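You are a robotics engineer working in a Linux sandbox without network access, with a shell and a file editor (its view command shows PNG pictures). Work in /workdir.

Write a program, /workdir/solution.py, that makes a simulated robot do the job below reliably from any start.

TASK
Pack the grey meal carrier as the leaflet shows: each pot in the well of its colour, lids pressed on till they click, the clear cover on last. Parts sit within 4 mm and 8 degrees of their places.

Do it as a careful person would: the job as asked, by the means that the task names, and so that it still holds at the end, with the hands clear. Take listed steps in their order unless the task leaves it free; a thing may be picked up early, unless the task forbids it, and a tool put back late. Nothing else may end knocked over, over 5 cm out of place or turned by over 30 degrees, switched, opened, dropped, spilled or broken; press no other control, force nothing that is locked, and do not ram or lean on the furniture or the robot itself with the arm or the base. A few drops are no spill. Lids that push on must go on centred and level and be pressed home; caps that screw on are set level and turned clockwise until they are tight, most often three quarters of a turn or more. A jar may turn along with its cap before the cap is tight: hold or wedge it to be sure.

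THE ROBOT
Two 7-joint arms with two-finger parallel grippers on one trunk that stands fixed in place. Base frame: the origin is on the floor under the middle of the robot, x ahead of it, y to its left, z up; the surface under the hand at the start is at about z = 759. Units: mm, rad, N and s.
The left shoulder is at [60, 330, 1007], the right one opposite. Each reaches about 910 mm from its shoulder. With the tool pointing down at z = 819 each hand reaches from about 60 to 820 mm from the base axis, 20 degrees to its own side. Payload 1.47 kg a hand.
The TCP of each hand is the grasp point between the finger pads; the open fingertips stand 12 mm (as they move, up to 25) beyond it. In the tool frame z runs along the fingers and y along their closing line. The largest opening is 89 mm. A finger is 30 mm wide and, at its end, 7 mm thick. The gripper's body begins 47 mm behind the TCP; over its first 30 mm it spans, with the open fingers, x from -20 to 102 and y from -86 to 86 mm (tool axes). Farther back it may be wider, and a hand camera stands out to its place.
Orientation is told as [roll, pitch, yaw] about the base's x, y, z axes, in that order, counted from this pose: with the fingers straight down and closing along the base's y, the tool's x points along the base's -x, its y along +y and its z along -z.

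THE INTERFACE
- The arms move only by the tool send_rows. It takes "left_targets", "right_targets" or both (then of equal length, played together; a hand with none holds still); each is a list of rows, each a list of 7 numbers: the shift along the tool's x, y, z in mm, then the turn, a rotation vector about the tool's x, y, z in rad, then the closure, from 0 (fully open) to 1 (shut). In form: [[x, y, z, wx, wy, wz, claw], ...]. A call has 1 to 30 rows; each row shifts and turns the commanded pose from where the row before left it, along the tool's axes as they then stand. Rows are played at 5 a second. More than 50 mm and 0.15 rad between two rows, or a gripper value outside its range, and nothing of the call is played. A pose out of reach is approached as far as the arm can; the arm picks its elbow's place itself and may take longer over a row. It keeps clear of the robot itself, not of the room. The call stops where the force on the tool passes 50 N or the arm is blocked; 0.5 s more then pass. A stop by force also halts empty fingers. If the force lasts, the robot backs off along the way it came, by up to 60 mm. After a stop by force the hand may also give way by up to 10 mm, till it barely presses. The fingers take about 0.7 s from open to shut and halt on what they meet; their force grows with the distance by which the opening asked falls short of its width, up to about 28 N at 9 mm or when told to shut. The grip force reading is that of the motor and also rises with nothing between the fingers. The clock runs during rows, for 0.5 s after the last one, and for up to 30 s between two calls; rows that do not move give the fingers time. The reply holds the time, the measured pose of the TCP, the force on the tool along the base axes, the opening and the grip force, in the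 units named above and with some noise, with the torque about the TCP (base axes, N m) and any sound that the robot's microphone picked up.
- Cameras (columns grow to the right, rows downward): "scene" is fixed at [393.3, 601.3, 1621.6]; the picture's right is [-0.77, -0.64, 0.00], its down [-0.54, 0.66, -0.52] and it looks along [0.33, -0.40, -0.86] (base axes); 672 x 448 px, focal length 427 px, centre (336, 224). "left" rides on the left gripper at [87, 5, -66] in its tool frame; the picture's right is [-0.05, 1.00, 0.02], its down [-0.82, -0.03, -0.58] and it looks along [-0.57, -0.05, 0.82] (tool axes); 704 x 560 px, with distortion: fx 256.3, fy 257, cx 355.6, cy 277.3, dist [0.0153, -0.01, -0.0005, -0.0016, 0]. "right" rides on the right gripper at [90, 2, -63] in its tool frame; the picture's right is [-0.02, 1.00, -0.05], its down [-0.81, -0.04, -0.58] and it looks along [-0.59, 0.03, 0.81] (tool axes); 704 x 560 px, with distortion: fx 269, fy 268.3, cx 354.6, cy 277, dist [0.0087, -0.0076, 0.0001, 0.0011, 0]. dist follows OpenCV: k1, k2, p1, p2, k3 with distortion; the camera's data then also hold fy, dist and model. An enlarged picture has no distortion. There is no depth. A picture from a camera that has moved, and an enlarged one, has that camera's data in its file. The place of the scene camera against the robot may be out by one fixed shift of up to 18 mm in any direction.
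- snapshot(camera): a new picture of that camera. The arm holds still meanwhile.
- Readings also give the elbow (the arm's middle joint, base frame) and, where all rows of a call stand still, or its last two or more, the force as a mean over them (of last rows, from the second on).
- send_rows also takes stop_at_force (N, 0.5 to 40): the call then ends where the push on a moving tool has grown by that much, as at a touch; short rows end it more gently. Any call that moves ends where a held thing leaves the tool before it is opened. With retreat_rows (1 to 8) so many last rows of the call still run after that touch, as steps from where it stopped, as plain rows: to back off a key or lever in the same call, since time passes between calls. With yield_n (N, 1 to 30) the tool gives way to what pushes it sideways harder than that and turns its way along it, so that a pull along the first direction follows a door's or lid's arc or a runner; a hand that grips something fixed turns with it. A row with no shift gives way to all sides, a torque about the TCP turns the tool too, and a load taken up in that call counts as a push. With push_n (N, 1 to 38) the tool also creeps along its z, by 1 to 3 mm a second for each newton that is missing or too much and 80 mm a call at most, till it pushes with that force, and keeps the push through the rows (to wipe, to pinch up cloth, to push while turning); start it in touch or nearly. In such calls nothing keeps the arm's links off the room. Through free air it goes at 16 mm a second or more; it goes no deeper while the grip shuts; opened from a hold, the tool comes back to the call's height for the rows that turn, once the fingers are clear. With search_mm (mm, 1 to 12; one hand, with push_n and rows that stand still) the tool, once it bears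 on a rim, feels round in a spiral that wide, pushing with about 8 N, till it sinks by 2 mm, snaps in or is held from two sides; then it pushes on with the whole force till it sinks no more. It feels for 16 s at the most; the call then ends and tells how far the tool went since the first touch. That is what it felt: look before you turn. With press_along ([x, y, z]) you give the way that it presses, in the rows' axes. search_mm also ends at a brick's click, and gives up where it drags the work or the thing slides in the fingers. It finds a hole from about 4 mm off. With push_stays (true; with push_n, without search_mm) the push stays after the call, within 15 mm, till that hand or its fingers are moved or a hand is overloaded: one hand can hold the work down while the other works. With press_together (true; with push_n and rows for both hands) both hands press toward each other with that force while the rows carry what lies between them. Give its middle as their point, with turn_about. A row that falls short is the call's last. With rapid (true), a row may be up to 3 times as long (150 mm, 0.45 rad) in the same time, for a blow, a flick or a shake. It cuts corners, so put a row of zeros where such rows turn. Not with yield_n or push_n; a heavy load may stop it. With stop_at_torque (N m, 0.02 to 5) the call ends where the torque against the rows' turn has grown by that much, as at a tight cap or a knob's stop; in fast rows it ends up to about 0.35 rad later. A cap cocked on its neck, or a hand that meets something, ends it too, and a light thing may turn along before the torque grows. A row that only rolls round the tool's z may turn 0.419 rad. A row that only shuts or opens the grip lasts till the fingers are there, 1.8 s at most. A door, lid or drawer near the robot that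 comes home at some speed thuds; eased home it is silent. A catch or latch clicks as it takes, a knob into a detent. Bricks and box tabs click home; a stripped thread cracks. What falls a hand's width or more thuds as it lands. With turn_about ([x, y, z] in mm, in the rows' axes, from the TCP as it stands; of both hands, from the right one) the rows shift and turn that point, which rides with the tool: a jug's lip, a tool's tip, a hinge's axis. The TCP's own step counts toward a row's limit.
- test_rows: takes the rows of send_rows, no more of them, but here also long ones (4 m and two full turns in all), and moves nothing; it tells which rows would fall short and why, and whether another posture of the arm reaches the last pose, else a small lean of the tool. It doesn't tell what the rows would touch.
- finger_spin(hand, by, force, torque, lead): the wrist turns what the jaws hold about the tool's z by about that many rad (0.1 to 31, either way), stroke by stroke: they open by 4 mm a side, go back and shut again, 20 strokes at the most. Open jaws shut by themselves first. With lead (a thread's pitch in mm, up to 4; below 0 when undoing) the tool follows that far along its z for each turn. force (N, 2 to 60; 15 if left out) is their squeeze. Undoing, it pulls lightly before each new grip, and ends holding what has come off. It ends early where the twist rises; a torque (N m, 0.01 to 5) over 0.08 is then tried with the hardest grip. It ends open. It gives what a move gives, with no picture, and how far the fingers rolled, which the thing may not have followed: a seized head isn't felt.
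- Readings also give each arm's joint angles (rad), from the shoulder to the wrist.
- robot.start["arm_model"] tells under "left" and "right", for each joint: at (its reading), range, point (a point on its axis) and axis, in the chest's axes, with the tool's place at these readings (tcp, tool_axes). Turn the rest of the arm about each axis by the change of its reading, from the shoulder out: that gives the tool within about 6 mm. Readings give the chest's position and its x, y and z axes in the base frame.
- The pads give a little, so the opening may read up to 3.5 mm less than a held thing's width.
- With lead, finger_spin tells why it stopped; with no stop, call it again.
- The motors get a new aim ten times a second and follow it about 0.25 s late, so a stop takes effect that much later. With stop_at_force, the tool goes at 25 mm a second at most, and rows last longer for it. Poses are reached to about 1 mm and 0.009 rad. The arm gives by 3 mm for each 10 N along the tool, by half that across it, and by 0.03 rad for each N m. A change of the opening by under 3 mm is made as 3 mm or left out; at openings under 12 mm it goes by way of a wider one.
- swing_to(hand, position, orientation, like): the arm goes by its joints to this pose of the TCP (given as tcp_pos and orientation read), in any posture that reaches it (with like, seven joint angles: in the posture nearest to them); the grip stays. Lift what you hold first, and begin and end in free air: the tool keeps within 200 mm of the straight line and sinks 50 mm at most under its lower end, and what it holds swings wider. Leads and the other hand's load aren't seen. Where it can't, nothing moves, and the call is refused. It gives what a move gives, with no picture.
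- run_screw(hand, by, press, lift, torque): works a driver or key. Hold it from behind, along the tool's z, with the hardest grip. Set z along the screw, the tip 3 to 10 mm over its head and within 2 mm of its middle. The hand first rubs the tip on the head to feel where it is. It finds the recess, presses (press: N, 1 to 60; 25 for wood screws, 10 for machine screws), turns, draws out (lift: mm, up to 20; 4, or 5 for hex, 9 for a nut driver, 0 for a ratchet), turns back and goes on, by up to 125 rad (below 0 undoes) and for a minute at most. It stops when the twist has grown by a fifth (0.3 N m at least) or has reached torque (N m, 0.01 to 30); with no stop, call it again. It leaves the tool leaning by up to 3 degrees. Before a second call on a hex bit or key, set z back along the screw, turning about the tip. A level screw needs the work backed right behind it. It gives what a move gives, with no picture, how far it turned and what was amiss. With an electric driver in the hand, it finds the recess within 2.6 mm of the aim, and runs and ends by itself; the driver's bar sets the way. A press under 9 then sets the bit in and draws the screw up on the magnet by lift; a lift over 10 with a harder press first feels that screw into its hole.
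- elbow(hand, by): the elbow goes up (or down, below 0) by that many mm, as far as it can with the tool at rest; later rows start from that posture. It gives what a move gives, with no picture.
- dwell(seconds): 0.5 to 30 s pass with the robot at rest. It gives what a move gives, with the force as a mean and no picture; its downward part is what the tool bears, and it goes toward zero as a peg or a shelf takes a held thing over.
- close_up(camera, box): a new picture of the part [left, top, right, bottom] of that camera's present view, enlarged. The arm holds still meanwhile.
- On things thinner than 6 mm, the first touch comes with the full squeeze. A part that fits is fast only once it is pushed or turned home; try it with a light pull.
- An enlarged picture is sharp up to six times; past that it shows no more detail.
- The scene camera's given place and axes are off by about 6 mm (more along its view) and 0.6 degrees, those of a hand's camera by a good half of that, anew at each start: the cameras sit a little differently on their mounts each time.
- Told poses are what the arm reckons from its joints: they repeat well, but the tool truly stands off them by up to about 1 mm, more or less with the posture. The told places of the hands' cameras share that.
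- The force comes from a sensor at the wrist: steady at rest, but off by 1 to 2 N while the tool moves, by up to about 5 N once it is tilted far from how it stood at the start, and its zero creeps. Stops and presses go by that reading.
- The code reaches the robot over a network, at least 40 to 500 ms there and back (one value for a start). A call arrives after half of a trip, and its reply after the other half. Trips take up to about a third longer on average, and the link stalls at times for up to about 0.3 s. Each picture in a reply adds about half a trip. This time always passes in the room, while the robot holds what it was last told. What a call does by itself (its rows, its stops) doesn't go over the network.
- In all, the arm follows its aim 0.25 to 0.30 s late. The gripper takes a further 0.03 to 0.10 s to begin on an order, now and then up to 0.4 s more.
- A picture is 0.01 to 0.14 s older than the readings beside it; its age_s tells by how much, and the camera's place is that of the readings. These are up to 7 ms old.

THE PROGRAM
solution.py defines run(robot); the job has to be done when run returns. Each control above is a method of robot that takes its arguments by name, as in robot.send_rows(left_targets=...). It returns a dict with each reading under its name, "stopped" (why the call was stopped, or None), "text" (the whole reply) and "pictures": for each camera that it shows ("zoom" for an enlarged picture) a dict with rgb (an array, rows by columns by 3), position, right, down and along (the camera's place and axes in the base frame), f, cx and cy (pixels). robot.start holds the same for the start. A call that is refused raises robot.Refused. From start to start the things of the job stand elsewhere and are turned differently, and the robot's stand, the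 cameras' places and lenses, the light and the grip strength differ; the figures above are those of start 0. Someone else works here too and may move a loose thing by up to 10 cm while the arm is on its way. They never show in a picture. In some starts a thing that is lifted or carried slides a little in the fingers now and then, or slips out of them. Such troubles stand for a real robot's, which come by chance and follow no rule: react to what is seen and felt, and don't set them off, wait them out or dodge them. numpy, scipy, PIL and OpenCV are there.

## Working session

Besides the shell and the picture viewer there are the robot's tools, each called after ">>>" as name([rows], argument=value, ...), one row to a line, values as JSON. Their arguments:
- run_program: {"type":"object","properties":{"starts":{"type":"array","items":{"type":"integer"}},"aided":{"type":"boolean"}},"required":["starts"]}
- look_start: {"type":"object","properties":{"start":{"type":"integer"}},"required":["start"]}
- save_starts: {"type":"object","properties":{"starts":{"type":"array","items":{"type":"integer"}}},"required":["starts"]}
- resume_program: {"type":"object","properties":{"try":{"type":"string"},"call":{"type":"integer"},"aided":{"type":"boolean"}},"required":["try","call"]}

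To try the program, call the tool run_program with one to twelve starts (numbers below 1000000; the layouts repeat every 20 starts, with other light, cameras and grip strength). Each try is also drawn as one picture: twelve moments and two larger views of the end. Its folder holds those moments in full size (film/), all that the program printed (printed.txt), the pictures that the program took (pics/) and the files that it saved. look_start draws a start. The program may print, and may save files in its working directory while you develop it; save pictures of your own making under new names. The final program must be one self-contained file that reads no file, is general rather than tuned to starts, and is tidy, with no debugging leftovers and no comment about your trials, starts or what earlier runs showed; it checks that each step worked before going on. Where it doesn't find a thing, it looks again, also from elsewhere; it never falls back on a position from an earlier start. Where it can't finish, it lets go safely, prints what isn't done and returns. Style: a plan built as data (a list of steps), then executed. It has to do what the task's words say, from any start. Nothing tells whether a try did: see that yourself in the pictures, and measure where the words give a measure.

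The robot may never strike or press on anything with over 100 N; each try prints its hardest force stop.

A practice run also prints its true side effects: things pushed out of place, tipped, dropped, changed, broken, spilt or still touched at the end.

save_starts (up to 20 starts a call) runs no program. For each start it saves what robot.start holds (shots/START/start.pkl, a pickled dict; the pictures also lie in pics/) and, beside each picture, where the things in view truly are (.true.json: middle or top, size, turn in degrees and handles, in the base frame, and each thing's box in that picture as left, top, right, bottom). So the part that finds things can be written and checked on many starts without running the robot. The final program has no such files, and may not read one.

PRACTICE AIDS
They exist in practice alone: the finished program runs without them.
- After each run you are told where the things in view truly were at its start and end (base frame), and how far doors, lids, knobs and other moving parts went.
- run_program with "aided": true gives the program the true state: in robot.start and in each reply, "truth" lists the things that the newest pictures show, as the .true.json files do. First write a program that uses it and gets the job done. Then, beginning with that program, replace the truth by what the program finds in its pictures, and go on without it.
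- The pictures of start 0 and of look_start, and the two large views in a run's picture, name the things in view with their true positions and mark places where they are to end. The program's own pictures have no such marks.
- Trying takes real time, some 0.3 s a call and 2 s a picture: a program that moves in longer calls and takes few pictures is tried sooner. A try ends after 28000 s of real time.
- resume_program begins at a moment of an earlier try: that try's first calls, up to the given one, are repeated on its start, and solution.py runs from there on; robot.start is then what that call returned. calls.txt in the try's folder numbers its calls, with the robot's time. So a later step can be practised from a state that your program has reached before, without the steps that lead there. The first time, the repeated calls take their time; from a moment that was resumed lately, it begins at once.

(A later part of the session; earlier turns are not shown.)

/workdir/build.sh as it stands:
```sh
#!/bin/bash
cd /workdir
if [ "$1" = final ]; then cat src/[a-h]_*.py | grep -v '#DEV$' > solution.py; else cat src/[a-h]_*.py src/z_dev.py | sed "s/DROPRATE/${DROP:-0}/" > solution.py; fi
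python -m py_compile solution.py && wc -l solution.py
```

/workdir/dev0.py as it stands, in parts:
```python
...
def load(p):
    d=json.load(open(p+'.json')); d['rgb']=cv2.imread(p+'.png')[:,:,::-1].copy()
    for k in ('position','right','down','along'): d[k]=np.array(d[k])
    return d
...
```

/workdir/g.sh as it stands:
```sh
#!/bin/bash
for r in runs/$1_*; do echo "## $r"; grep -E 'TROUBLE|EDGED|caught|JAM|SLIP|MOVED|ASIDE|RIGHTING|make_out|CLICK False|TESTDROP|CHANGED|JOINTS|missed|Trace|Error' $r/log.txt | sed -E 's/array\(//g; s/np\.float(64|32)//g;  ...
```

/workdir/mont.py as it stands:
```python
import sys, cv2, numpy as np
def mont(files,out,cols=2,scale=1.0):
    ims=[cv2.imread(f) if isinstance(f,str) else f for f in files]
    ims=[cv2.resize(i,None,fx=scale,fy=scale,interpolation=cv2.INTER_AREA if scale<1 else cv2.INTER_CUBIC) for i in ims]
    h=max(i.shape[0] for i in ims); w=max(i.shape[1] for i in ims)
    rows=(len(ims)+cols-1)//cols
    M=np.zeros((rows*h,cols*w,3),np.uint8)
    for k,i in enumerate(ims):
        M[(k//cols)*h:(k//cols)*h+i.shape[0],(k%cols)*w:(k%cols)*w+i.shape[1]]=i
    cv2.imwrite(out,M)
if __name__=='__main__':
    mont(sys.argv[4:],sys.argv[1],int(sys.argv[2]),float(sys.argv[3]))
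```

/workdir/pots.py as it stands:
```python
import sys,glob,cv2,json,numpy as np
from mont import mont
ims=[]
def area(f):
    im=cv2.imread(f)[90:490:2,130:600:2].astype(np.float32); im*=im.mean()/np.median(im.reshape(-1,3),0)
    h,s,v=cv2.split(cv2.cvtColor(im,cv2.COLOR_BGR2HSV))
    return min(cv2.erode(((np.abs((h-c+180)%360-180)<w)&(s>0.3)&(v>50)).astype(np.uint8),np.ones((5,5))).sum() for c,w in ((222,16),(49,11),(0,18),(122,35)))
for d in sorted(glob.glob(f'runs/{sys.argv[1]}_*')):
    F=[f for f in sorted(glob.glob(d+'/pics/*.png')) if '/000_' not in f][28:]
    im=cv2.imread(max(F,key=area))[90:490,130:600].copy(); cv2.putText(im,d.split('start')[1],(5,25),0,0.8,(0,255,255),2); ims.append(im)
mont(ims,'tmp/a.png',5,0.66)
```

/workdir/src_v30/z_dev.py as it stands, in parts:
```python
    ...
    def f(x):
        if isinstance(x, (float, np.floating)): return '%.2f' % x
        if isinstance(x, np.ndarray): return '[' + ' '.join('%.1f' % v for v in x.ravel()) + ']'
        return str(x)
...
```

View /workdir/tmp/a.png

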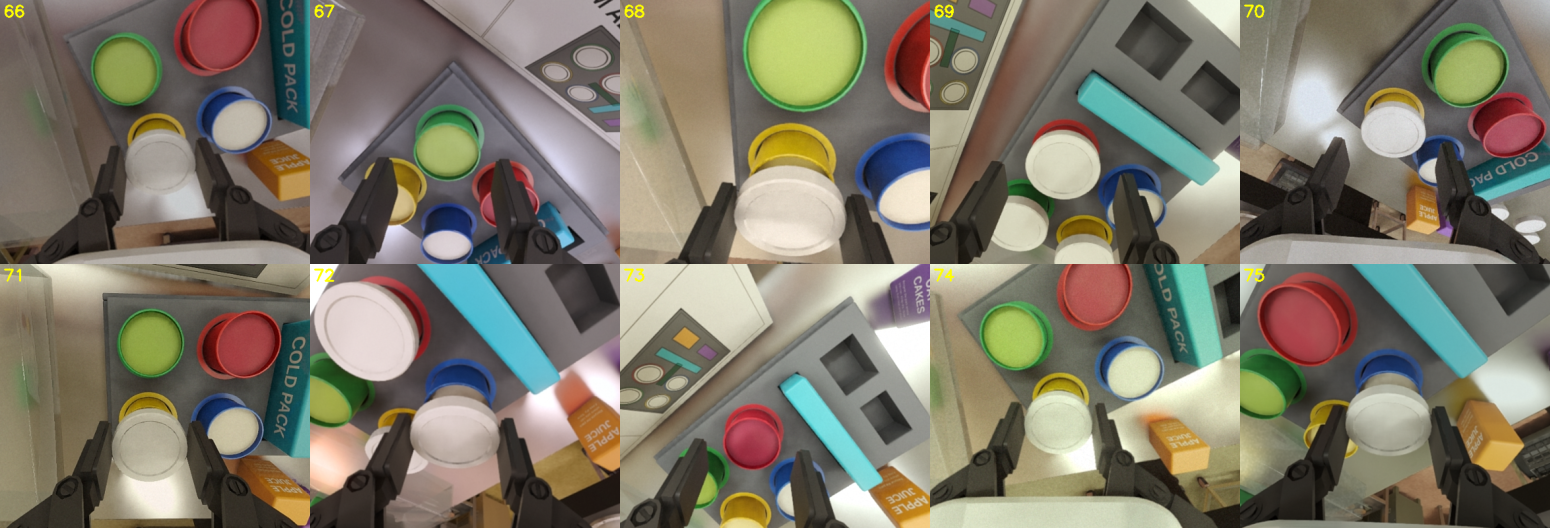

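View /workdir/tmp/b.png

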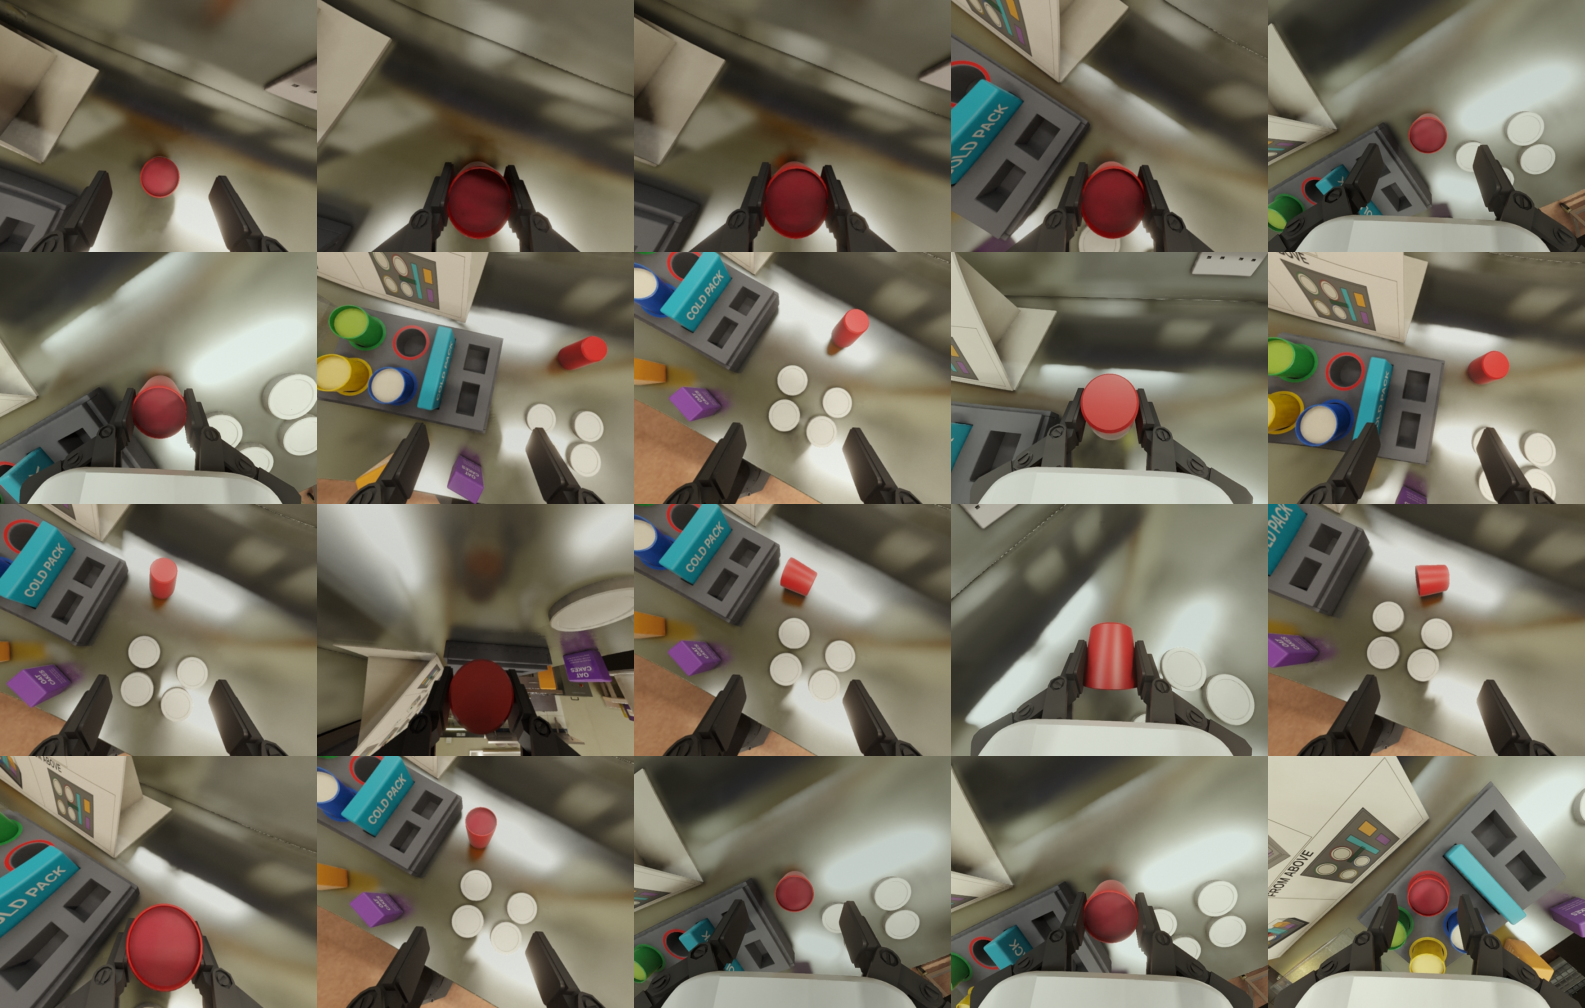

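>>> run_program(starts=[76,77,78,79,80,81,82,83,84,85], aided=false)

```text
start 76: the program ran to its end; ended at 558 s after 276 calls; force stops 0; side effects: none; picture: runs/031_start76/film.png
truly, at the start (base frame, mm): meal carrier middle [723.0, 148.0, 779.0], turned -107.0 degrees; portion pot middle [736.0, -93.0, 788.0], turned -110.0 degrees; portion pot middle [823.0, -48.0, 788.0], turned -100.0 degrees; portion pot middle [545.0, 115.0, 788.0], turned -84.0 degrees; portion pot middle [540.0, 34.0, 788.0], turned -85.0 degrees; cold pack middle [572.0, 237.0, 791.0], turned -2.0 degrees; apple juice brick middle [878.0, -161.0, 793.0], turned -85.0 degrees; oatcake packet middle [703.0, -188.0, 786.0], turned 54.0 degrees; carrier cover middle [735.0, 446.0, 798.0], turned -9.0 degrees; portion lid middle [541.0, -66.0, 766.0], turned -63.0 degrees; portion lid middle [532.0, -155.0, 766.0], turned -67.0 degrees; portion lid middle [634.0, -73.0, 766.0], turned -80.0 degrees; portion lid middle [614.0, -145.0, 766.0], turned -64.0 degrees
truly, at the end (base frame, mm): meal carrier middle [724.0, 148.0, 779.0], turned -107.0 degrees; portion pot middle [788.0, 228.0, 800.0], turned -82.0 degrees; portion pot middle [767.0, 153.0, 800.0], turned -105.0 degrees; portion pot middle [715.0, 250.0, 800.0], turned -25.0 degrees; portion pot middle [693.0, 177.0, 800.0], turned 3.0 degrees; cold pack middle [713.0, 105.0, 802.0], turned 73.0 degrees; apple juice brick middle [729.0, 43.0, 804.0], turned -106.0 degrees; oatcake packet middle [663.0, 61.0, 798.0], turned 73.0 degrees; carrier cover middle [724.0, 150.0, 827.0], turned 73.0 degrees; portion lid middle [715.0, 250.0, 825.0], turned 10.0 degrees; portion lid middle [693.0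, 177.0, 825.0], turned -38.0 degrees; portion lid middle [767.0, 153.0, 825.0], turned -23.0 degrees; portion lid middle [788.0, 228.0, 825.0], turned -20.0 degrees

start 77: the program ran to its end; ended at 552 s after 297 calls; force stops 0; side effects: none; picture: runs/031_start77/film.png
truly, at the start (base frame, mm): meal carrier middle [715.0, 202.0, 775.0], turned -75.0 degrees; portion pot middle [752.0, -23.0, 783.0], turned -105.0 degrees; portion pot middle [821.0, -16.0, 783.0], turned -87.0 degrees; portion pot middle [726.0, -170.0, 783.0], turned -112.0 degrees; portion pot middle [870.0, -160.0, 783.0], turned -97.0 degrees; cold pack middle [560.0, 280.0, 786.0], turned 29.0 degrees; apple juice brick middle [570.0, 166.0, 788.0], turned -17.0 degrees; oatcake packet middle [553.0, 43.0, 782.0], turned 17.0 degrees; carrier cover middle [679.0, 463.0, 793.0], turned 11.0 degrees; portion lid middle [567.0, -51.0, 761.0], turned -117.0 degrees; portion lid middle [598.0, -192.0, 761.0], turned -96.0 degrees; portion lid middle [656.0, -52.0, 761.0], turned -83.0 degrees; portion lid middle [646.0, -134.0, 761.0], turned -93.0 degrees
truly, at the end (base frame, mm): meal carrier middle [717.0, 201.0, 775.0], turned -75.0 degrees; portion pot middle [732.0, 303.0, 795.0], turned -75.0 degrees; portion pot middle [751.0, 227.0, 795.0], turned -90.0 degrees; portion pot middle [656.0, 284.0, 795.0], turned -83.0 degrees; portion pot middle [676.0, 208.0, 795.0], turned -82.0 degrees; cold pack middle [730.0, 157.0, 798.0], turned 105.0 degrees; apple juice brick middle [778.0, 113.0, 800.0], turned -76.0 degrees; oatcake packet middle [710.0, 95.0, 793.0], turned 104.0 degrees; carrier cover middle [718.0, 200.0, 822.0], turned -76.0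 degrees; portion lid middle [656.0, 284.0, 821.0], turned -102.0 degrees; portion lid middle [732.0, 303.0, 821.0], turned -7.0 degrees; portion lid middle [676.0, 208.0, 821.0], turned -85.0 degrees; portion lid middle [751.0, 227.0, 821.0], turned -93.0 degrees

start 78: the program ran to its end; ended at 630 s after 370 calls; force stops 0; side effects: none; picture: runs/031_start78/film.png
truly, at the start (base frame, mm): meal carrier middle [711.0, 112.0, 785.0], turned -94.0 degrees; portion pot middle [537.0, 19.0, 794.0], turned -109.0 degrees; portion pot middle [743.0, -122.0, 794.0], turned -53.0 degrees; portion pot middle [864.0, -246.0, 794.0], turned -93.0 degrees; portion pot middle [688.0, -227.0, 794.0], turned -61.0 degrees; cold pack middle [591.0, 189.0, 797.0], turned 6.0 degrees; apple juice brick middle [555.0, 103.0, 798.0], turned 9.0 degrees; oatcake packet middle [871.0, -123.0, 792.0], turned 147.0 degrees; carrier cover middle [704.0, 435.0, 803.0], turned -11.0 degrees; portion lid middle [578.0, -73.0, 772.0], turned -91.0 degrees; portion lid middle [565.0, -218.0, 772.0], turned -102.0 degrees; portion lid middle [664.0, -86.0, 772.0], turned -92.0 degrees; portion lid middle [639.0, -177.0, 772.0], turned -86.0 degrees
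truly, at the end (base frame, mm): meal carrier middle [713.0, 113.0, 785.0], turned -94.0 degrees; portion pot middle [758.0, 204.0, 805.0], turned -67.0 degrees; portion pot middle [753.0, 128.0, 805.0], turned -41.0 degrees; portion pot middle [679.0, 210.0, 805.0], turned -53.0 degrees; portion pot middle [675.0, 133.0, 805.0], turned -20.0 degrees; cold pack middle [711.0, 67.0, 808.0], turned 86.0 degrees; apple juice brick middle [741.0, 11.0, 810.0], turned 87.0 degrees; oatcake packet middle [672.0, 16.0, 803.0], turned 87.0 degrees; carrier cover middle [713.0, 114.0, 832.0], turned -94.0 degrees; portion lid middle [675.0, 133.0, 831.0], turned -49.0 degrees; portion lid middle [758.0, 204.0, 831.0], turned -59.0 degrees; portion lid middle [679.0, 210.0, 831.0], turned -21.0 degrees; portion lid middle [753.0, 128.0, 831.0], turned -90.0 degrees
yellow pot into its well: the yellow pot slid down in the fingers.

start 79: the program ran to its end; ended at 626 s after 331 calls; force stops 0; side effects: none; picture: runs/031_start79/film.png
truly, at the start (base frame, mm): meal carrier middle [725.0, 150.0, 772.0], turned -89.0 degrees; portion pot middle [867.0, -104.0, 781.0], turned -107.0 degrees; portion pot middle [724.0, -68.0, 781.0], turned -85.0 degrees; portion pot middle [700.0, -203.0, 781.0], turned -83.0 degrees; portion pot middle [874.0, -201.0, 781.0], turned -124.0 degrees; cold pack middle [555.0, 239.0, 784.0], turned -11.0 degrees; apple juice brick middle [599.0, 130.0, 786.0], turned -11.0 degrees; oatcake packet middle [544.0, 29.0, 779.0], turned -13.0 degrees; carrier cover middle [704.0, 431.0, 791.0], turned 8.0 degrees; portion lid middle [583.0, -45.0, 758.0], turned -96.0 degrees; portion lid middle [566.0, -151.0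, 758.0], turned -99.0 degrees; portion lid middle [776.0, -28.0, 758.0], turned -93.0 degrees; portion lid middle [667.0, -117.0, 758.0], turned -71.0 degrees
truly, at the end (base frame, mm): meal carrier middle [725.0, 150.0, 772.0], turned -89.0 degrees; portion pot middle [763.0, 247.0, 793.0], turned -76.0 degrees; portion pot middle [764.0, 168.0, 793.0], turned -114.0 degrees; portion pot middle [683.0, 245.0, 793.0], turned -39.0 degrees; portion pot middle [687.0, 167.0, 793.0], turned -75.0 degrees; cold pack middle [726.0, 104.0, 796.0], turned -89.0 degrees; apple juice brick middle [763.0, 49.0, 798.0], turned 91.0 degrees; oatcake packet middle [693.0, 46.0, 791.0], turned 92.0 degrees; carrier cover middle [726.0, 150.0, 820.0], turned -89.0 degrees; portion lid middle [764.0, 168.0, 819.0], turned -64.0 degrees; portion lid middle [683.0, 245.0, 819.0], turned -55.0 degrees; portion lid middle [687.0, 167.0, 819.0], turned -122.0 degrees; portion lid middle [763.0, 247.0, 819.0], turned -8.0 degrees
yellow pot into its well: the fingers missed the yellow pot.
blue pot into its well: the blue pot slid down in the fingers.

start 80: the program ran to its end; ended at 522 s after 272 calls; force stops 0; side effects: none; picture: runs/031_start80/film.png
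truly, at the start (base frame, mm): meal carrier middle [675.0, 195.0, 778.0], turned -95.0 degrees; portion pot middle [520.0, 53.0, 787.0], turned -73.0 degrees; portion pot middle [852.0, -131.0, 787.0], turned -115.0 degrees; portion pot middle [855.0, -14.0, 787.0], turned -73.0 degrees; portion pot middle [714.0, -42.0, 787.0], turned -102.0 degrees; cold pack middle [546.0, 278.0, 790.0], turned -5.0 degrees; apple juice brick middle [537.0, 156.0, 792.0], turned 19.0 degrees; oatcake packet middle [711.0, -140.0, 785.0], turned -134.0 degrees; carrier cover middle [654.0, 478.0, 796.0], turned -10.0 degrees; portion lid middle [551.0, -64.0, 764.0], turned -103.0 degrees; portion lid middle [519.0, -152.0, 764.0], turned -74.0 degrees; portion lid middle [662.0, 6.0, 764.0], turned -93.0 degrees; portion lid middle [621.0, -141.0, 764.0], turned -97.0 degrees
truly, at the end (base frame, mm): meal carrier middle [676.0, 195.0, 778.0], turned -95.0 degrees; portion pot middle [724.0, 287.0, 798.0], turned -79.0 degrees; portion pot middle [716.0, 210.0, 798.0], turned -105.0 degrees; portion pot middle [646.0, 296.0, 798.0], turned 25.0 degrees; portion pot middle [637.0, 215.0, 798.0], turned -137.0 degrees; cold pack middle [671.0, 149.0, 801.0], turned 85.0 degrees; apple juice brick middle [702.0, 90.0, 803.0], turned -95.0 degrees; oatcake packet middle [630.0, 95.0, 796.0], turned -95.0 degrees; carrier cover middle [676.0, 195.0, 826.0], turned -95.0 degrees; portion lid middle [637.0, 215.0, 825.0], turned -62.0 degrees; portion lid middle [724.0, 287.0, 825.0], turned 7.0 degrees; portion lid middle [646.0, 296.0, 825.0], turned -22.0 degrees; portion lid middle [716.0, 210.0, 825.0], turned -104.0 degrees

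start 81: the program ran to its end; ended at 535 s after 299 calls; force stops 0; side effects: none; picture: runs/031_start81/film.png
truly, at the start (base frame, mm): meal carrier middle [713.0, 114.0, 776.0], turned -96.0 degrees; portion pot middle [526.0, 12.0, 785.0], turned -91.0 degrees; portion pot middle [534.0, 86.0, 785.0], turned -107.0 degrees; portion pot middle [694.0, -148.0, 785.0], turned -91.0 degrees; portion pot middle [692.0, -256.0, 785.0], turned -94.0 degrees; cold pack middle [585.0, 197.0, 788.0], turned 3.0 degrees; apple juice brick middle [913.0, -164.0, 790.0], turned 58.0 degrees; oatcake packet middle [863.0, -104.0, 783.0], turned -137.0 degrees; carrier cover middle [699.0, 380.0, 795.0], turned -10.0 degrees; portion lid middle [573.0, -74.0, 762.0], turned -65.0 degrees; portion lid middle [547.0, -229.0, 762.0], turned -119.0 degrees; portion lid middle [664.0, -83.0, 762.0], turned -76.0 degrees; portion lid middle [625.0, -208.0, 762.0], turned -110.0 degrees
truly, at the end (base frame, mm): meal carrier middle [713.0, 114.0, 776.0], turned -96.0 degrees; portion pot middle [764.0, 207.0, 797.0], turned -40.0 degrees; portion pot middle [756.0, 128.0, 797.0], turned -127.0 degrees; portion pot middle [684.0, 216.0, 797.0], turned -116.0 degrees; portion pot middle [676.0, 137.0, 797.0], turned -40.0 degrees; cold pack middle [709.0, 67.0, 800.0], turned 84.0 degrees; apple juice brick middle [739.0, 9.0, 802.0], turned 84.0 degrees; oatcake packet middle [668.0, 15.0, 795.0], turned -96.0 degrees; carrier cover middle [715.0, 114.0, 825.0], turned -96.0 degrees; portion lid middle [756.0, 128.0, 823.0], turned -85.0 degrees; portion lid middle [764.0, 207.0, 823.0], turned -107.0 degrees; portion lid middle [684.0, 216.0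, 823.0], turned 11.0 degrees; portion lid middle [676.0, 137.0, 823.0], turned -86.0 degrees
oatcakes into the carrier: the fingers met something on their way down to the oatcakes.

start 82: the program ran to its end; ended at 455 s after 279 calls; force stops 0; side effects: none; picture: runs/031_start82/film.png
truly, at the start (base frame, mm): meal carrier middle [700.0, 137.0, 773.0], turned -82.0 degrees; portion pot middle [521.0, 18.0, 782.0], turned -93.0 degrees; portion pot middle [881.0, -142.0, 782.0], turned -116.0 degrees; portion pot middle [849.0, -213.0, 782.0], turned -81.0 degrees; portion pot middle [711.0, -85.0, 782.0], turned -60.0 degrees; cold pack middle [554.0, 228.0, 785.0], turned 12.0 degrees; apple juice brick middle [565.0, 107.0, 787.0], turned 19.0 degrees; oatcake packet middle [717.0, -231.0, 780.0], turned -109.0 degrees; carrier cover middle [719.0, 406.0, 792.0], turned -6.0 degrees; portion lid middle [534.0, -58.0, 760.0], turned -108.0 degrees; portion lid middle [514.0, -212.0, 760.0], turned -74.0 degrees; portion lid middle [612.0, -67.0, 760.0], turned -121.0 degrees; portion lid middle [639.0, -192.0, 760.0], turned -65.0 degrees
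truly, at the end (base frame, mm): meal carrier middle [701.0, 137.0, 773.0], turned -82.0 degrees; portion pot middle [728.0, 238.0, 794.0], turned -72.0 degrees; portion pot middle [739.0, 160.0, 794.0], turned -94.0 degrees; portion pot middle [648.0, 229.0, 794.0], turned -44.0 degrees; portion pot middle [661.0, 149.0, 794.0], turned -81.0 degrees; cold pack middle [709.0, 91.0, 797.0], turned 97.0 degrees; apple juice brick middle [751.0, 41.0, 799.0], turned 98.0 degrees; oatcake packet middle [679.0, 32.0, 792.0], turned -82.0 degrees; carrier cover middle [702.0, 137.0, 822.0], turned -83.0 degrees; portion lid middle [661.0, 149.0, 820.0], turned -98.0 degrees; portion lid middle [728.0, 238.0, 820.0], turned -23.0 degrees; portion lid middle [648.0, 229.0, 820.0], turned -95.0 degrees; portion lid middle [739.0, 160.0, 820.0], turned -51.0 degrees
oatcakes into the carrier: the oatcakes slipped from the fingers.

start 83: the program ran to its end; ended at 501 s after 275 calls; force stops 0; side effects: none; picture: runs/031_start83/film.png
truly, at the start (base frame, mm): meal carrier middle [694.0, 196.0, 782.0], turned -91.0 degrees; portion pot middle [717.0, -51.0, 790.0], turned -92.0 degrees; portion pot middle [835.0, -141.0, 790.0], turned -117.0 degrees; portion pot middle [837.0, -49.0, 790.0], turned -104.0 degrees; portion pot middle [684.0, -146.0, 790.0], turned -104.0 degrees; cold pack middle [526.0, 262.0, 793.0], turned 28.0 degrees; apple juice brick middle [562.0, 138.0, 795.0], turned -16.0 degrees; oatcake packet middle [505.0, 56.0, 788.0], turned 14.0 degrees; carrier cover middle [658.0, 471.0, 800.0], turned -8.0 degrees; portion lid middle [553.0, -9.0, 768.0], turned -94.0 degrees; portion lid middle [526.0, -106.0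, 768.0], turned -100.0 degrees; portion lid middle [634.0, -40.0, 768.0], turned -98.0 degrees; portion lid middle [622.0, -116.0, 768.0], turned -83.0 degrees
truly, at the end (base frame, mm): meal carrier middle [694.0, 197.0, 782.0], turned -91.0 degrees; portion pot middle [736.0, 292.0, 802.0], turned -63.0 degrees; portion pot middle [733.0, 213.0, 802.0], turned -104.0 degrees; portion pot middle [659.0, 293.0, 802.0], turned -92.0 degrees; portion pot middle [657.0, 216.0, 802.0], turned -136.0 degrees; cold pack middle [693.0, 153.0, 805.0], turned 89.0 degrees; apple juice brick middle [728.0, 99.0, 807.0], turned -91.0 degrees; oatcake packet middle [656.0, 99.0, 800.0], turned 88.0 degrees; carrier cover middle [695.0, 198.0, 829.0], turned -92.0 degrees; portion lid middle [736.0, 292.0, 827.0], turned -109.0 degrees; portion lid middle [657.0, 216.0, 827.0], turned -101.0 degrees; portion lid middle [659.0, 293.0, 827.0], turned -113.0 degrees; portion lid middle [733.0, 213.0, 827.0], turned 21.0 degrees

start 84: the program ran to its end; ended at 508 s after 281 calls; force stops 0; side effects: none; picture: runs/031_start84/film.png
truly, at the start (base frame, mm): meal carrier middle [686.0, 134.0, 777.0], turned -99.0 degrees; portion pot middle [684.0, -239.0, 786.0], turned -98.0 degrees; portion pot middle [518.0, 27.0, 786.0], turned -96.0 degrees; portion pot middle [865.0, -141.0, 786.0], turned -68.0 degrees; portion pot middle [524.0, 128.0, 786.0], turned -113.0 degrees; cold pack middle [572.0, 234.0, 789.0], turned -20.0 degrees; apple juice brick middle [716.0, -65.0, 791.0], turned -39.0 degrees; oatcake packet middle [792.0, -187.0, 784.0], turned -31.0 degrees; carrier cover middle [688.0, 428.0, 795.0], turned -12.0 degrees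; portion lid middle [537.0, -99.0, 764.0], turned -107.0 degrees; portion lid middle [523.0, -207.0, 764.0], turned -108.0 degrees; portion lid middle [604.0, -52.0, 764.0], turned -121.0 degrees; portion lid middle [624.0, -171.0, 764.0], turned -107.0 degrees
truly, at the end (base frame, mm): meal carrier middle [687.0, 134.0, 777.0], turned -99.0 degrees; portion pot middle [741.0, 222.0, 797.0], turned -107.0 degrees; portion pot middle [728.0, 145.0, 797.0], turned -134.0 degrees; portion pot middle [662.0, 234.0, 797.0], turned -46.0 degrees; portion pot middle [651.0, 157.0, 797.0], turned -136.0 degrees; cold pack middle [679.0, 90.0, 800.0], turned -99.0 degrees; apple juice brick middle [705.0, 30.0, 802.0], turned -99.0 degrees; oatcake packet middle [638.0, 41.0, 795.0], turned -99.0 degrees; carrier cover middle [688.0, 134.0, 825.0], turned -99.0 degrees; portion lid middle [651.0, 157.0, 823.0], turned -115.0 degrees; portion lid middle [728.0, 145.0, 823.0], turned -25.0 degrees; portion lid middle [741.0, 222.0, 823.0], turned -112.0 degrees; portion lid middle [662.0, 234.0, 823.0], turned -39.0 degrees
lid onto the blue pot: the fingers missed the lid.

start 85: the program ran to its end; ended at 470 s after 259 calls; force stops 0; side effects: none; picture: runs/031_start85/film.png
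truly, at the start (base frame, mm): meal carrier middle [685.0, 201.0, 785.0], turned -87.0 degrees; portion pot middle [724.0, -16.0, 794.0], turned -98.0 degrees; portion pot middle [526.0, 101.0, 794.0], turned -80.0 degrees; portion pot middle [726.0, -126.0, 794.0], turned -141.0 degrees; portion pot middle [836.0, -14.0, 794.0], turned -123.0 degrees; cold pack middle [512.0, 288.0, 797.0], turned 16.0 degrees; apple juice brick middle [543.0, 185.0, 799.0], turned 2.0 degrees; oatcake packet middle [836.0, -168.0, 792.0], turned -87.0 degrees; carrier cover middle [672.0, 463.0, 804.0], turned -2.0 degrees; portion lid middle [550.0, -10.0, 772.0], turned -104.0 degrees; portion lid middle [532.0, -114.0, 772.0], turned -72.0 degrees; portion lid middle [619.0, -37.0, 772.0], turned -57.0 degrees; portion lid middle [625.0, -129.0, 772.0], turned -78.0 degrees
truly, at the end (base frame, mm): meal carrier middle [686.0, 200.0, 785.0], turned -87.0 degrees; portion pot middle [721.0, 297.0, 806.0], turned -110.0 degrees; portion pot middle [724.0, 219.0, 806.0], turned -107.0 degrees; portion pot middle [642.0, 293.0, 806.0], turned -106.0 degrees; portion pot middle [646.0, 215.0, 806.0], turned -102.0 degrees; cold pack middle [689.0, 155.0, 809.0], turned 92.0 degrees; apple juice brick middle [726.0, 102.0, 811.0], turned -88.0 degrees; oatcake packet middle [656.0, 97.0, 804.0], turned -87.0 degrees; carrier cover middle [687.0, 200.0, 833.0], turned -88.0 degrees; portion lid middle [721.0, 297.0, 831.0], turned -120.0 degrees; portion lid middle [724.0, 219.0, 831.0], turned -73.0 degrees; portion lid middle [642.0, 293.0, 831.0], turned -26.0 degrees; portion lid middle [646.0, 215.0, 831.0], turned -30.0 degrees
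```

```bash
cd /workdir && python pots.py 031; cat runs/031_start79/pics/006_left.json; echo; python - <<'EOF'
import glob,json,numpy as np,cv2
from mont import mont
ims=[]
for s in (78,79,81,84):
    F=[f for f in sorted(glob.glob(f'runs/031_start{s}/pics/*.png')) if '/000_' not in f]
    J=[json.load(open(f[:-4]+'.json')) for f in F]
    from math import cos,sin,radians
    # the look for the carrier after a trouble: left hand, heading -10, tilt 35
    a0=np.array(J[0]['along']); c,n=cos(radians(-10)),sin(radians(-10)); a=np.array([[c,-n,0],[n,c,0],[0,0,1]])@a0
    K=[i for i,j in enumerate(J) if i>8 and 'left' in F[i] and np.linalg.norm(np.array(j['along'])-a)<0.02]
    print(s,[F[i].split('/')[-1] for i in K])
    for i in K:
        for k in (i-3,i-2,i-1,i+2,i+4):
            im=cv2.imread(F[k]); cv2.putText(im,f'{s} '+F[k].split('/')[-1][:-4],(5,35),0,1.2,(0,255,255),3); ims.append(im)
mont(ims,'tmp/b.png',5,0.45)
EOF
```

```text
{"position": [604.1, 405.5, 1106.8], "right": [-0.0412, -0.9983, 0.0416], "down": [-0.9945, 0.0369, -0.0981], "along": [0.0963, -0.0455, -0.9943], "f": 304.0, "cx": 356.9, "cy": 290.5, "fy": 303.5, "dist": [-0.0032, -0.0143, -0.0002, -0.0011, 0], "model": "radial", "age_s": 0.041}
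78 ['190_left.png']
79 ['062_left.png', '191_left.png']
81 ['276_left.png']
84 ['185_left.png']
```

View /workdir/tmp/a.png

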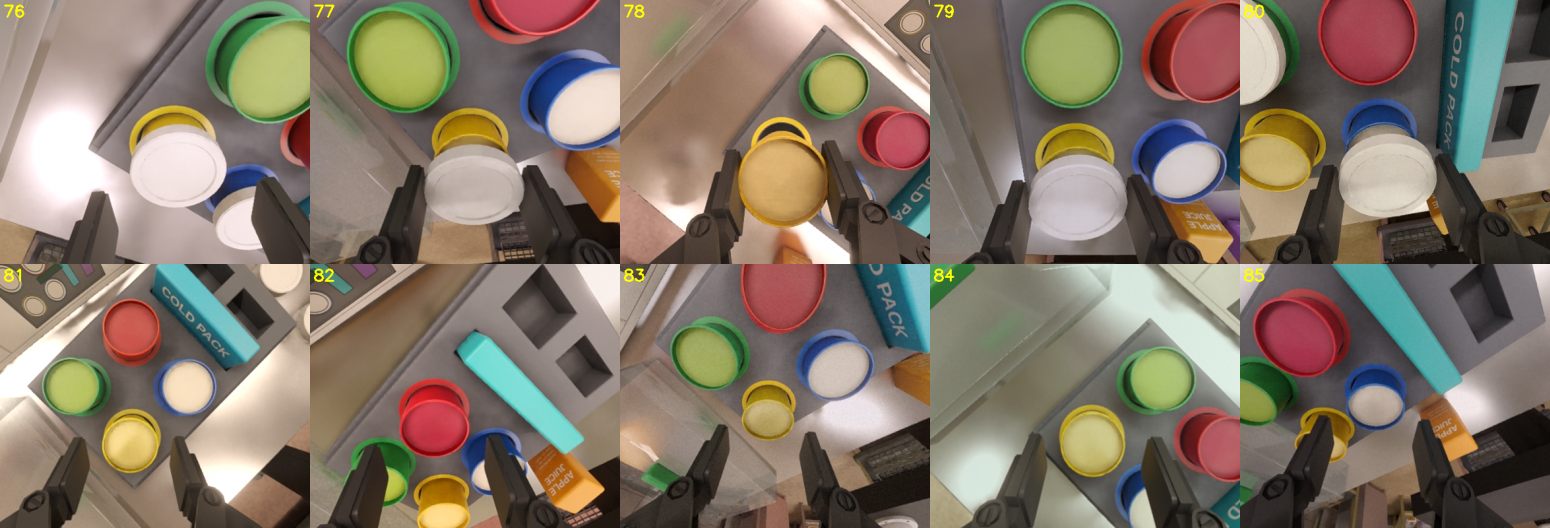

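View /workdir/tmp/b.png

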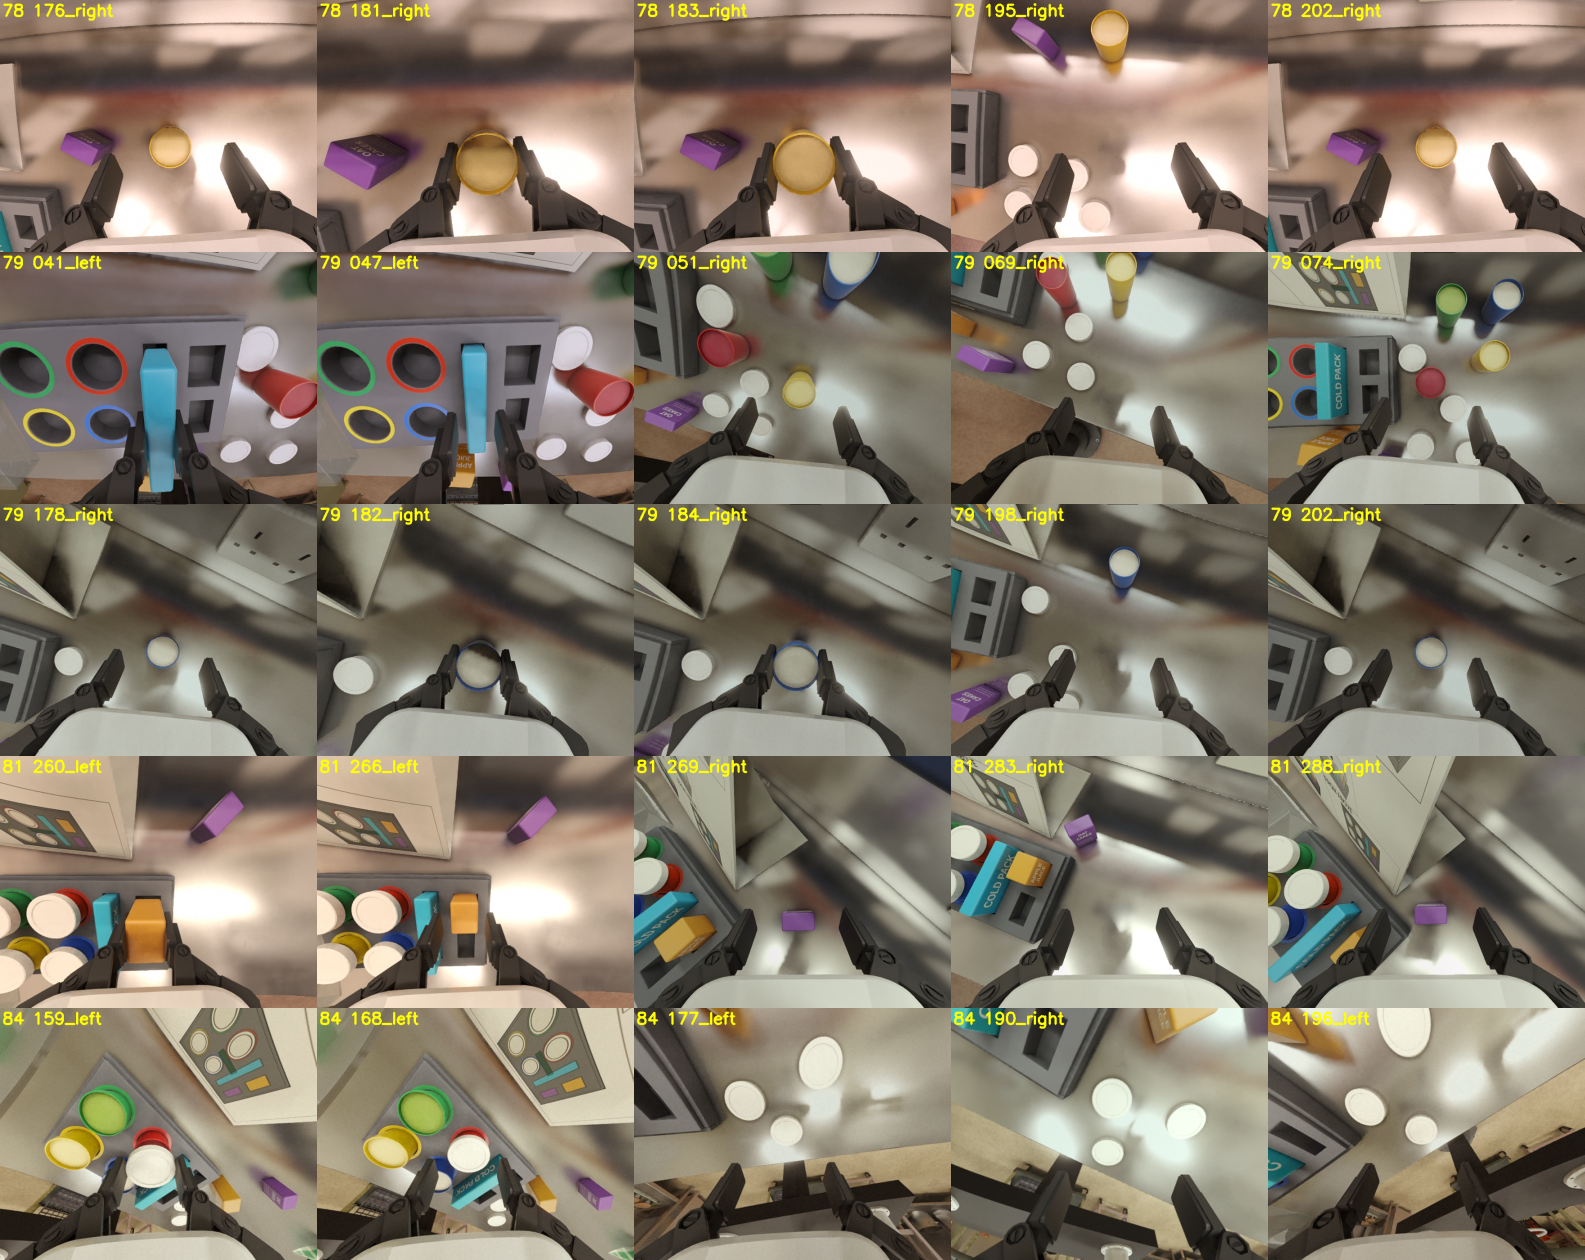

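```bash
cd /workdir && cp solution.py final_v30.py && cat dev0.py | head -20 && cat > t33.py <<'EOF'
# offline replay of a final-build run's calibration, then the look / grip / lift pictures of one thing
from dv import *
def log(*a): pass
def prepare(run):
    F=[f[:-4] for f in sorted(glob.glob(f'/workdir/runs/{run}/pics/*.png')) if '/000_' not in f]
    return F
EOF
./build.sh
```

```text
import json, cv2, numpy as np
def load(p):
    d=json.load(open(p+'.json')); d['rgb']=cv2.imread(p+'.png')[:,:,::-1].copy()
    for k in ('position','right','down','along'): d[k]=np.array(d[k])
    return d
def proj(d,P):
    Q=(P-d['position'])@np.stack([d['right'],d['down'],d['along']],1)
    x,y=Q[...,0]/Q[...,2],Q[...,1]/Q[...,2]
    if 'dist' in d:
        k1,k2,p1,p2,k3=d['dist']; r=x*x+y*y; g=1+k1*r+k2*r*r+k3*r**3
        x,y=x*g+2*p1*x*y+p2*(r+2*x*x), y*g+p1*(r+2*y*y)+2*p2*x*y
    return np.stack([d['f']*x+d['cx'],d.get('fy',d['f'])*y+d['cy']],-1)
def ortho(d,c,yaw,hx,hy,k):
    a=np.radians(yaw); ex=np.array([np.cos(a),np.sin(a),0]); ey=np.array([-np.sin(a),np.cos(a),0])
    X,Y=np.meshgrid(np.arange(-hx*k,hx*k)/k,-np.arange(-hy*k,hy*k)/k)
    uv=proj(d,np.array(c)+X[...,None]*ex+Y[...,None]*ey).astype(np.float32)-0.5
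    return cv2.remap(d['rgb'],uv[...,0],uv[...,1],cv2.INTER_CUBIC)
import pickle
def truth(i):
    d={}
1981 solution.py
```

>>> run_program(starts=[78,79], aided=true)

```text
start 78: the program ran to its end; ended at 563 s after 339 calls; force stops 0; side effects: none; picture: runs/032_start78/film.png
truly, at the start (base frame, mm): meal carrier middle [711.0, 112.0, 785.0], turned -94.0 degrees; portion pot middle [537.0, 19.0, 794.0], turned -109.0 degrees; portion pot middle [743.0, -122.0, 794.0], turned -53.0 degrees; portion pot middle [864.0, -246.0, 794.0], turned -93.0 degrees; portion pot middle [688.0, -227.0, 794.0], turned -61.0 degrees; cold pack middle [591.0, 189.0, 797.0], turned 6.0 degrees; apple juice brick middle [555.0, 103.0, 798.0], turned 9.0 degrees; oatcake packet middle [871.0, -123.0, 792.0], turned 147.0 degrees; carrier cover middle [704.0, 435.0, 803.0], turned -11.0 degrees; portion lid middle [578.0, -73.0, 772.0], turned -91.0 degrees; portion lid middle [565.0, -218.0, 772.0], turned -102.0 degrees; portion lid middle [664.0, -86.0, 772.0], turned -92.0 degrees; portion lid middle [639.0, -177.0, 772.0], turned -86.0 degrees
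truly, at the end (base frame, mm): meal carrier middle [712.0, 112.0, 785.0], turned -94.0 degrees; portion pot middle [756.0, 204.0, 805.0], turned -81.0 degrees; portion pot middle [752.0, 127.0, 805.0], turned -42.0 degrees; portion pot middle [679.0, 209.0, 805.0], turned -65.0 degrees; portion pot middle [674.0, 133.0, 805.0], turned -20.0 degrees; cold pack middle [710.0, 68.0, 808.0], turned 86.0 degrees; apple juice brick middle [740.0, 11.0, 810.0], turned 87.0 degrees; oatcake packet middle [672.0, 16.0, 803.0], turned 86.0 degrees; carrier cover middle [712.0, 113.0, 832.0], turned -93.0 degrees; portion lid middle [674.0, 133.0, 831.0], turned -94.0 degrees; portion lid middle [756.0, 204.0, 831.0], turned -75.0 degrees; portion lid middle [679.0, 209.0, 831.0], turned -95.0 degrees; portion lid middle [752.0, 127.0, 831.0], turned -89.0 degrees

start 79: the program ran to its end; ended at 534 s after 280 calls; force stops 0; side effects: none; picture: runs/032_start79/film.png
truly, at the start (base frame, mm): meal carrier middle [725.0, 150.0, 772.0], turned -89.0 degrees; portion pot middle [867.0, -104.0, 781.0], turned -107.0 degrees; portion pot middle [724.0, -68.0, 781.0], turned -85.0 degrees; portion pot middle [700.0, -203.0, 781.0], turned -83.0 degrees; portion pot middle [874.0, -201.0, 781.0], turned -124.0 degrees; cold pack middle [555.0, 239.0, 784.0], turned -11.0 degrees; apple juice brick middle [599.0, 130.0, 786.0], turned -11.0 degrees; oatcake packet middle [544.0, 29.0, 779.0], turned -13.0 degrees; carrier cover middle [704.0, 431.0, 791.0], turned 8.0 degrees; portion lid middle [583.0, -45.0, 758.0], turned -96.0 degrees; portion lid middle [566.0, -151.0, 758.0], turned -99.0 degrees; portion lid middle [776.0, -28.0,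 758.0], turned -93.0 degrees; portion lid middle [667.0, -117.0, 758.0], turned -71.0 degrees
truly, at the end (base frame, mm): meal carrier middle [727.0, 150.0, 772.0], turned -89.0 degrees; portion pot middle [764.0, 248.0, 793.0], turned -120.0 degrees; portion pot middle [767.0, 167.0, 793.0], turned -113.0 degrees; portion pot middle [685.0, 246.0, 793.0], turned -56.0 degrees; portion pot middle [687.0, 167.0, 793.0], turned -77.0 degrees; cold pack middle [730.0, 103.0, 796.0], turned -89.0 degrees; apple juice brick middle [765.0, 49.0, 798.0], turned 91.0 degrees; oatcake packet middle [695.0, 46.0, 791.0], turned 92.0 degrees; carrier cover middle [727.0, 150.0, 820.0], turned -89.0 degrees; portion lid middle [767.0, 167.0, 819.0], turned -64.0 degrees; portion lid middle [685.0, 246.0, 819.0], turned -54.0 degrees; portion lid middle [687.0, 167.0, 819.0], turned -137.0 degrees; portion lid middle [764.0, 248.0, 819.0], turned -82.0 degrees
```

```bash
cd /workdir && ./g.sh 032; for s in 78:yellow 79:blue; do sed -n "/===== ${s#*:} pot/,/inspect/p" runs/032_start${s%:*}/log.txt | grep -E 'review|grip|hold|route' | cut -c1-160; done; grep -h calib runs/032_*/log.txt
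```

```text
## runs/032_start78
MOVED green pot 0.07 70.37 <0.4 -0.3 -0.4 t0>
#47 hold 0.89 56.57 CHANGED [-0.5 0.1 -1.2] -0.05 <0.3 0.2 -0.6 t0> <-0.1 0.3 -1.8 t0>
#64 hold 0.99 45.37 CHANGED [0.6 0.1 1.0] -0.26 <-0.2 0.3 -0.2 t0> <0.3 0.4 0.8 t0>
#97 hold 0.81 54.76 CHANGED [-0.5 0.1 -1.3] 0.19 <-0.1 0.6 -0.1 t0> <-0.5 0.7 -1.3 t0>
#131 hold 0.90 56.82 CHANGED [-2.7 1.9 -0.4] 2.25 <1.9 -1.5 0.8 t0> <0.1 -0.2 0.3 t0>
#134 hold 1.00 57.68 CHANGED [-0.2 0.2 -1.0] -0.33 <0.1 -1.2 0.5 t3> <-0.2 -0.8 -0.4 t3>
#260 hold 1.00 35.50 CHANGED [-0.3 -0.5 1.9] 0.12 <0.9 0.2 -0.4 y-0.5 t0> <0.6 -0.2 1.5 y-0.5 t0>
#276 hold 0.92 42.53 CHANGED [1.0 0.9 1.4] -0.88 <0.1 0.1 -0.1 y0.1 t0> <0.8 0.7 1.3 y0.1 t0>
EDGED 26.98 [-1.1 0.1 27.0] [-0.1 0.3 0.9]
EDGED 26.98 [2.0 0.6 27.0] [-0.3 0.4 0.9]
EDGED 26.87 [-0.1 1.4 26.9] [-0.3 0.2 0.6]
EDGED 26.87 [-0.3 -1.7 26.9] [-0.1 0.3 0.8]
EDGED 26.79 [-1.6 1.5 26.8] [0.0 0.1 0.8]
EDGED 26.96 [2.2 1.4 27.0] [-0.3 0.4 0.8]
EDGED 26.46 [-1.9 -1.0 26.5] [-0.6 0.2 0.6]
EDGED 26.76 [2.0 -2.1 26.8] [-0.3 0.4 0.9]
JAM
EDGED 26.28 [-1.4 -0.3 26.3] [-0.4 0.1 0.6]
EDGED 26.58 [1.3 0.3 26.6] [-0.5 0.0 0.8]
EDGED 26.78 [0.8 1.5 26.8] [-0.2 0.0 0.8]
EDGED 25.98 [-0.7 -1.8 26.0] [-0.3 0.0 0.8]
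EDGED 26.56 [-1.2 2.1 26.6] [-0.3 0.1 0.3]
EDGED 26.76 [1.4 1.3 26.8] [-0.1 0.4 0.6]
EDGED 26.07 [-1.5 -1.5 26.1] [-0.4 0.3 0.6]
EDGED 1.68 [1.7 -1.3 1.7] [-0.2 0.6 0.7]
JOINTS [0.6 1.1 0.8 2.4 0.6 1.3 1.8] [0.9 1.4 0.9 2.4 0.8 1.2 1.1]
## runs/032_start79
EDGED 23.28 [-1.1 0.0 23.3] [-0.1 0.1 -1.4]
EDGED 0.20 [3.1 -0.9 0.2] [0.0 0.4 -0.2]
#50 hold 0.88 54.65 CHANGED [-0.6 -0.1 -1.3] -0.04 <0.7 -0.9 0.5 t0> <0.1 -1.0 -0.8 t0>
#53 hold 0.95 54.24 CHANGED [-0.4 -0.5 -0.8] 0.63 <0.7 -0.3 -0.7 t0> <0.4 -0.6 -1.5 t0>
#117 hold 0.92 57.49 CHANGED [-0.5 0.0 -1.3] -0.20 <0.8 -0.6 0.8 t0> <0.2 -0.6 -0.5 t0>
#254 hold 1.00 43.15 CHANGED [-0.2 -0.8 0.7] -0.55 <-0.4 -0.5 0.7 y0.1 t0> <-0.5 -1.0 1.4 y0.1 t0>
JOINTS [2.3 1.1 2.4 2.4 0.9 1.3 1.8] [0.9 1.3 0.7 2.4 0.8 1.1 1.2]
route yellow pot [('right', 30, 23), ('left', 0, 2)] [array([555.,  20.]), array([677., 208.])]
#108 review yellow pot 0.85 63.12 [-0.5 1.7 0.1] <-0.6 2.0 -0.7 t0>
#112 grip 49.30 15.30 0.85 36.24 [1.1 0.8 0.1] <-0.4 -0.1 -0.6 t0>
#114 hold 0.89 36.02  [-0.1 0.1 0.5] 0.50 <-0.3 0.9 0.0 t0> <-0.2 1.0 0.5 t0>
#117 hold 0.87 36.00  [-0.2 -0.1 0.6] 0.58 <0.2 -0.2 -0.0 t0> <0.2 -0.1 0.6 t0>
route yellow pot [('left', 0, 2)] [array([677., 208.])]
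#125 review yellow pot 0.85 76.83 [1.1 -0.8 0.1] <1.1 -0.8 0.0 t0>
#129 grip 48.30 14.60 0.76 58.16 [0.4 -0.7 0.1] <1.5 -1.5 0.1 t0>
#131 hold 0.90 56.82 CHANGED [-2.7 1.9 -0.4] 2.25 <1.9 -1.5 0.8 t0> <0.1 -0.2 0.3 t0>
#134 hold 1.00 57.68 CHANGED [-0.2 0.2 -1.0] -0.33 <0.1 -1.2 0.5 t3> <-0.2 -0.8 -0.4 t3>
route blue pot [('right', 30, 53)] [array([686., 166.])]
#128 review blue pot 0.87 62.98 [1.2 0.4 0.1] <0.6 -0.4 0.9 t0>
#132 grip 49.50 14.70 0.87 36.88 [0.3 0.6 -0.1] <0.9 -0.9 0.8 t0>
#134 hold 0.97 36.92  [0.0 0.0 -0.6] -0.14 <0.8 -0.5 1.1 t0> <0.7 -0.5 0.5 t0>
#137 hold 0.80 36.90  [0.0 0.2 -0.5] -0.14 <0.8 -0.7 1.2 t1> <0.8 -0.6 0.6 t1>
#5 #7 #9 #11 #13 calib left 3 0.99 [710.3 112.1 766.2] 0.96
#16 #18 #20 calib right 1 1.00 [710.7 111.8 766.8] 0.96
#5 #7 #9 #11 #13 calib left 3 0.97 [724.7 149.3 754.1] 0.99
#16 #18 #20 calib right 1 1.00 [725.4 148.3 753.5] 0.99
```

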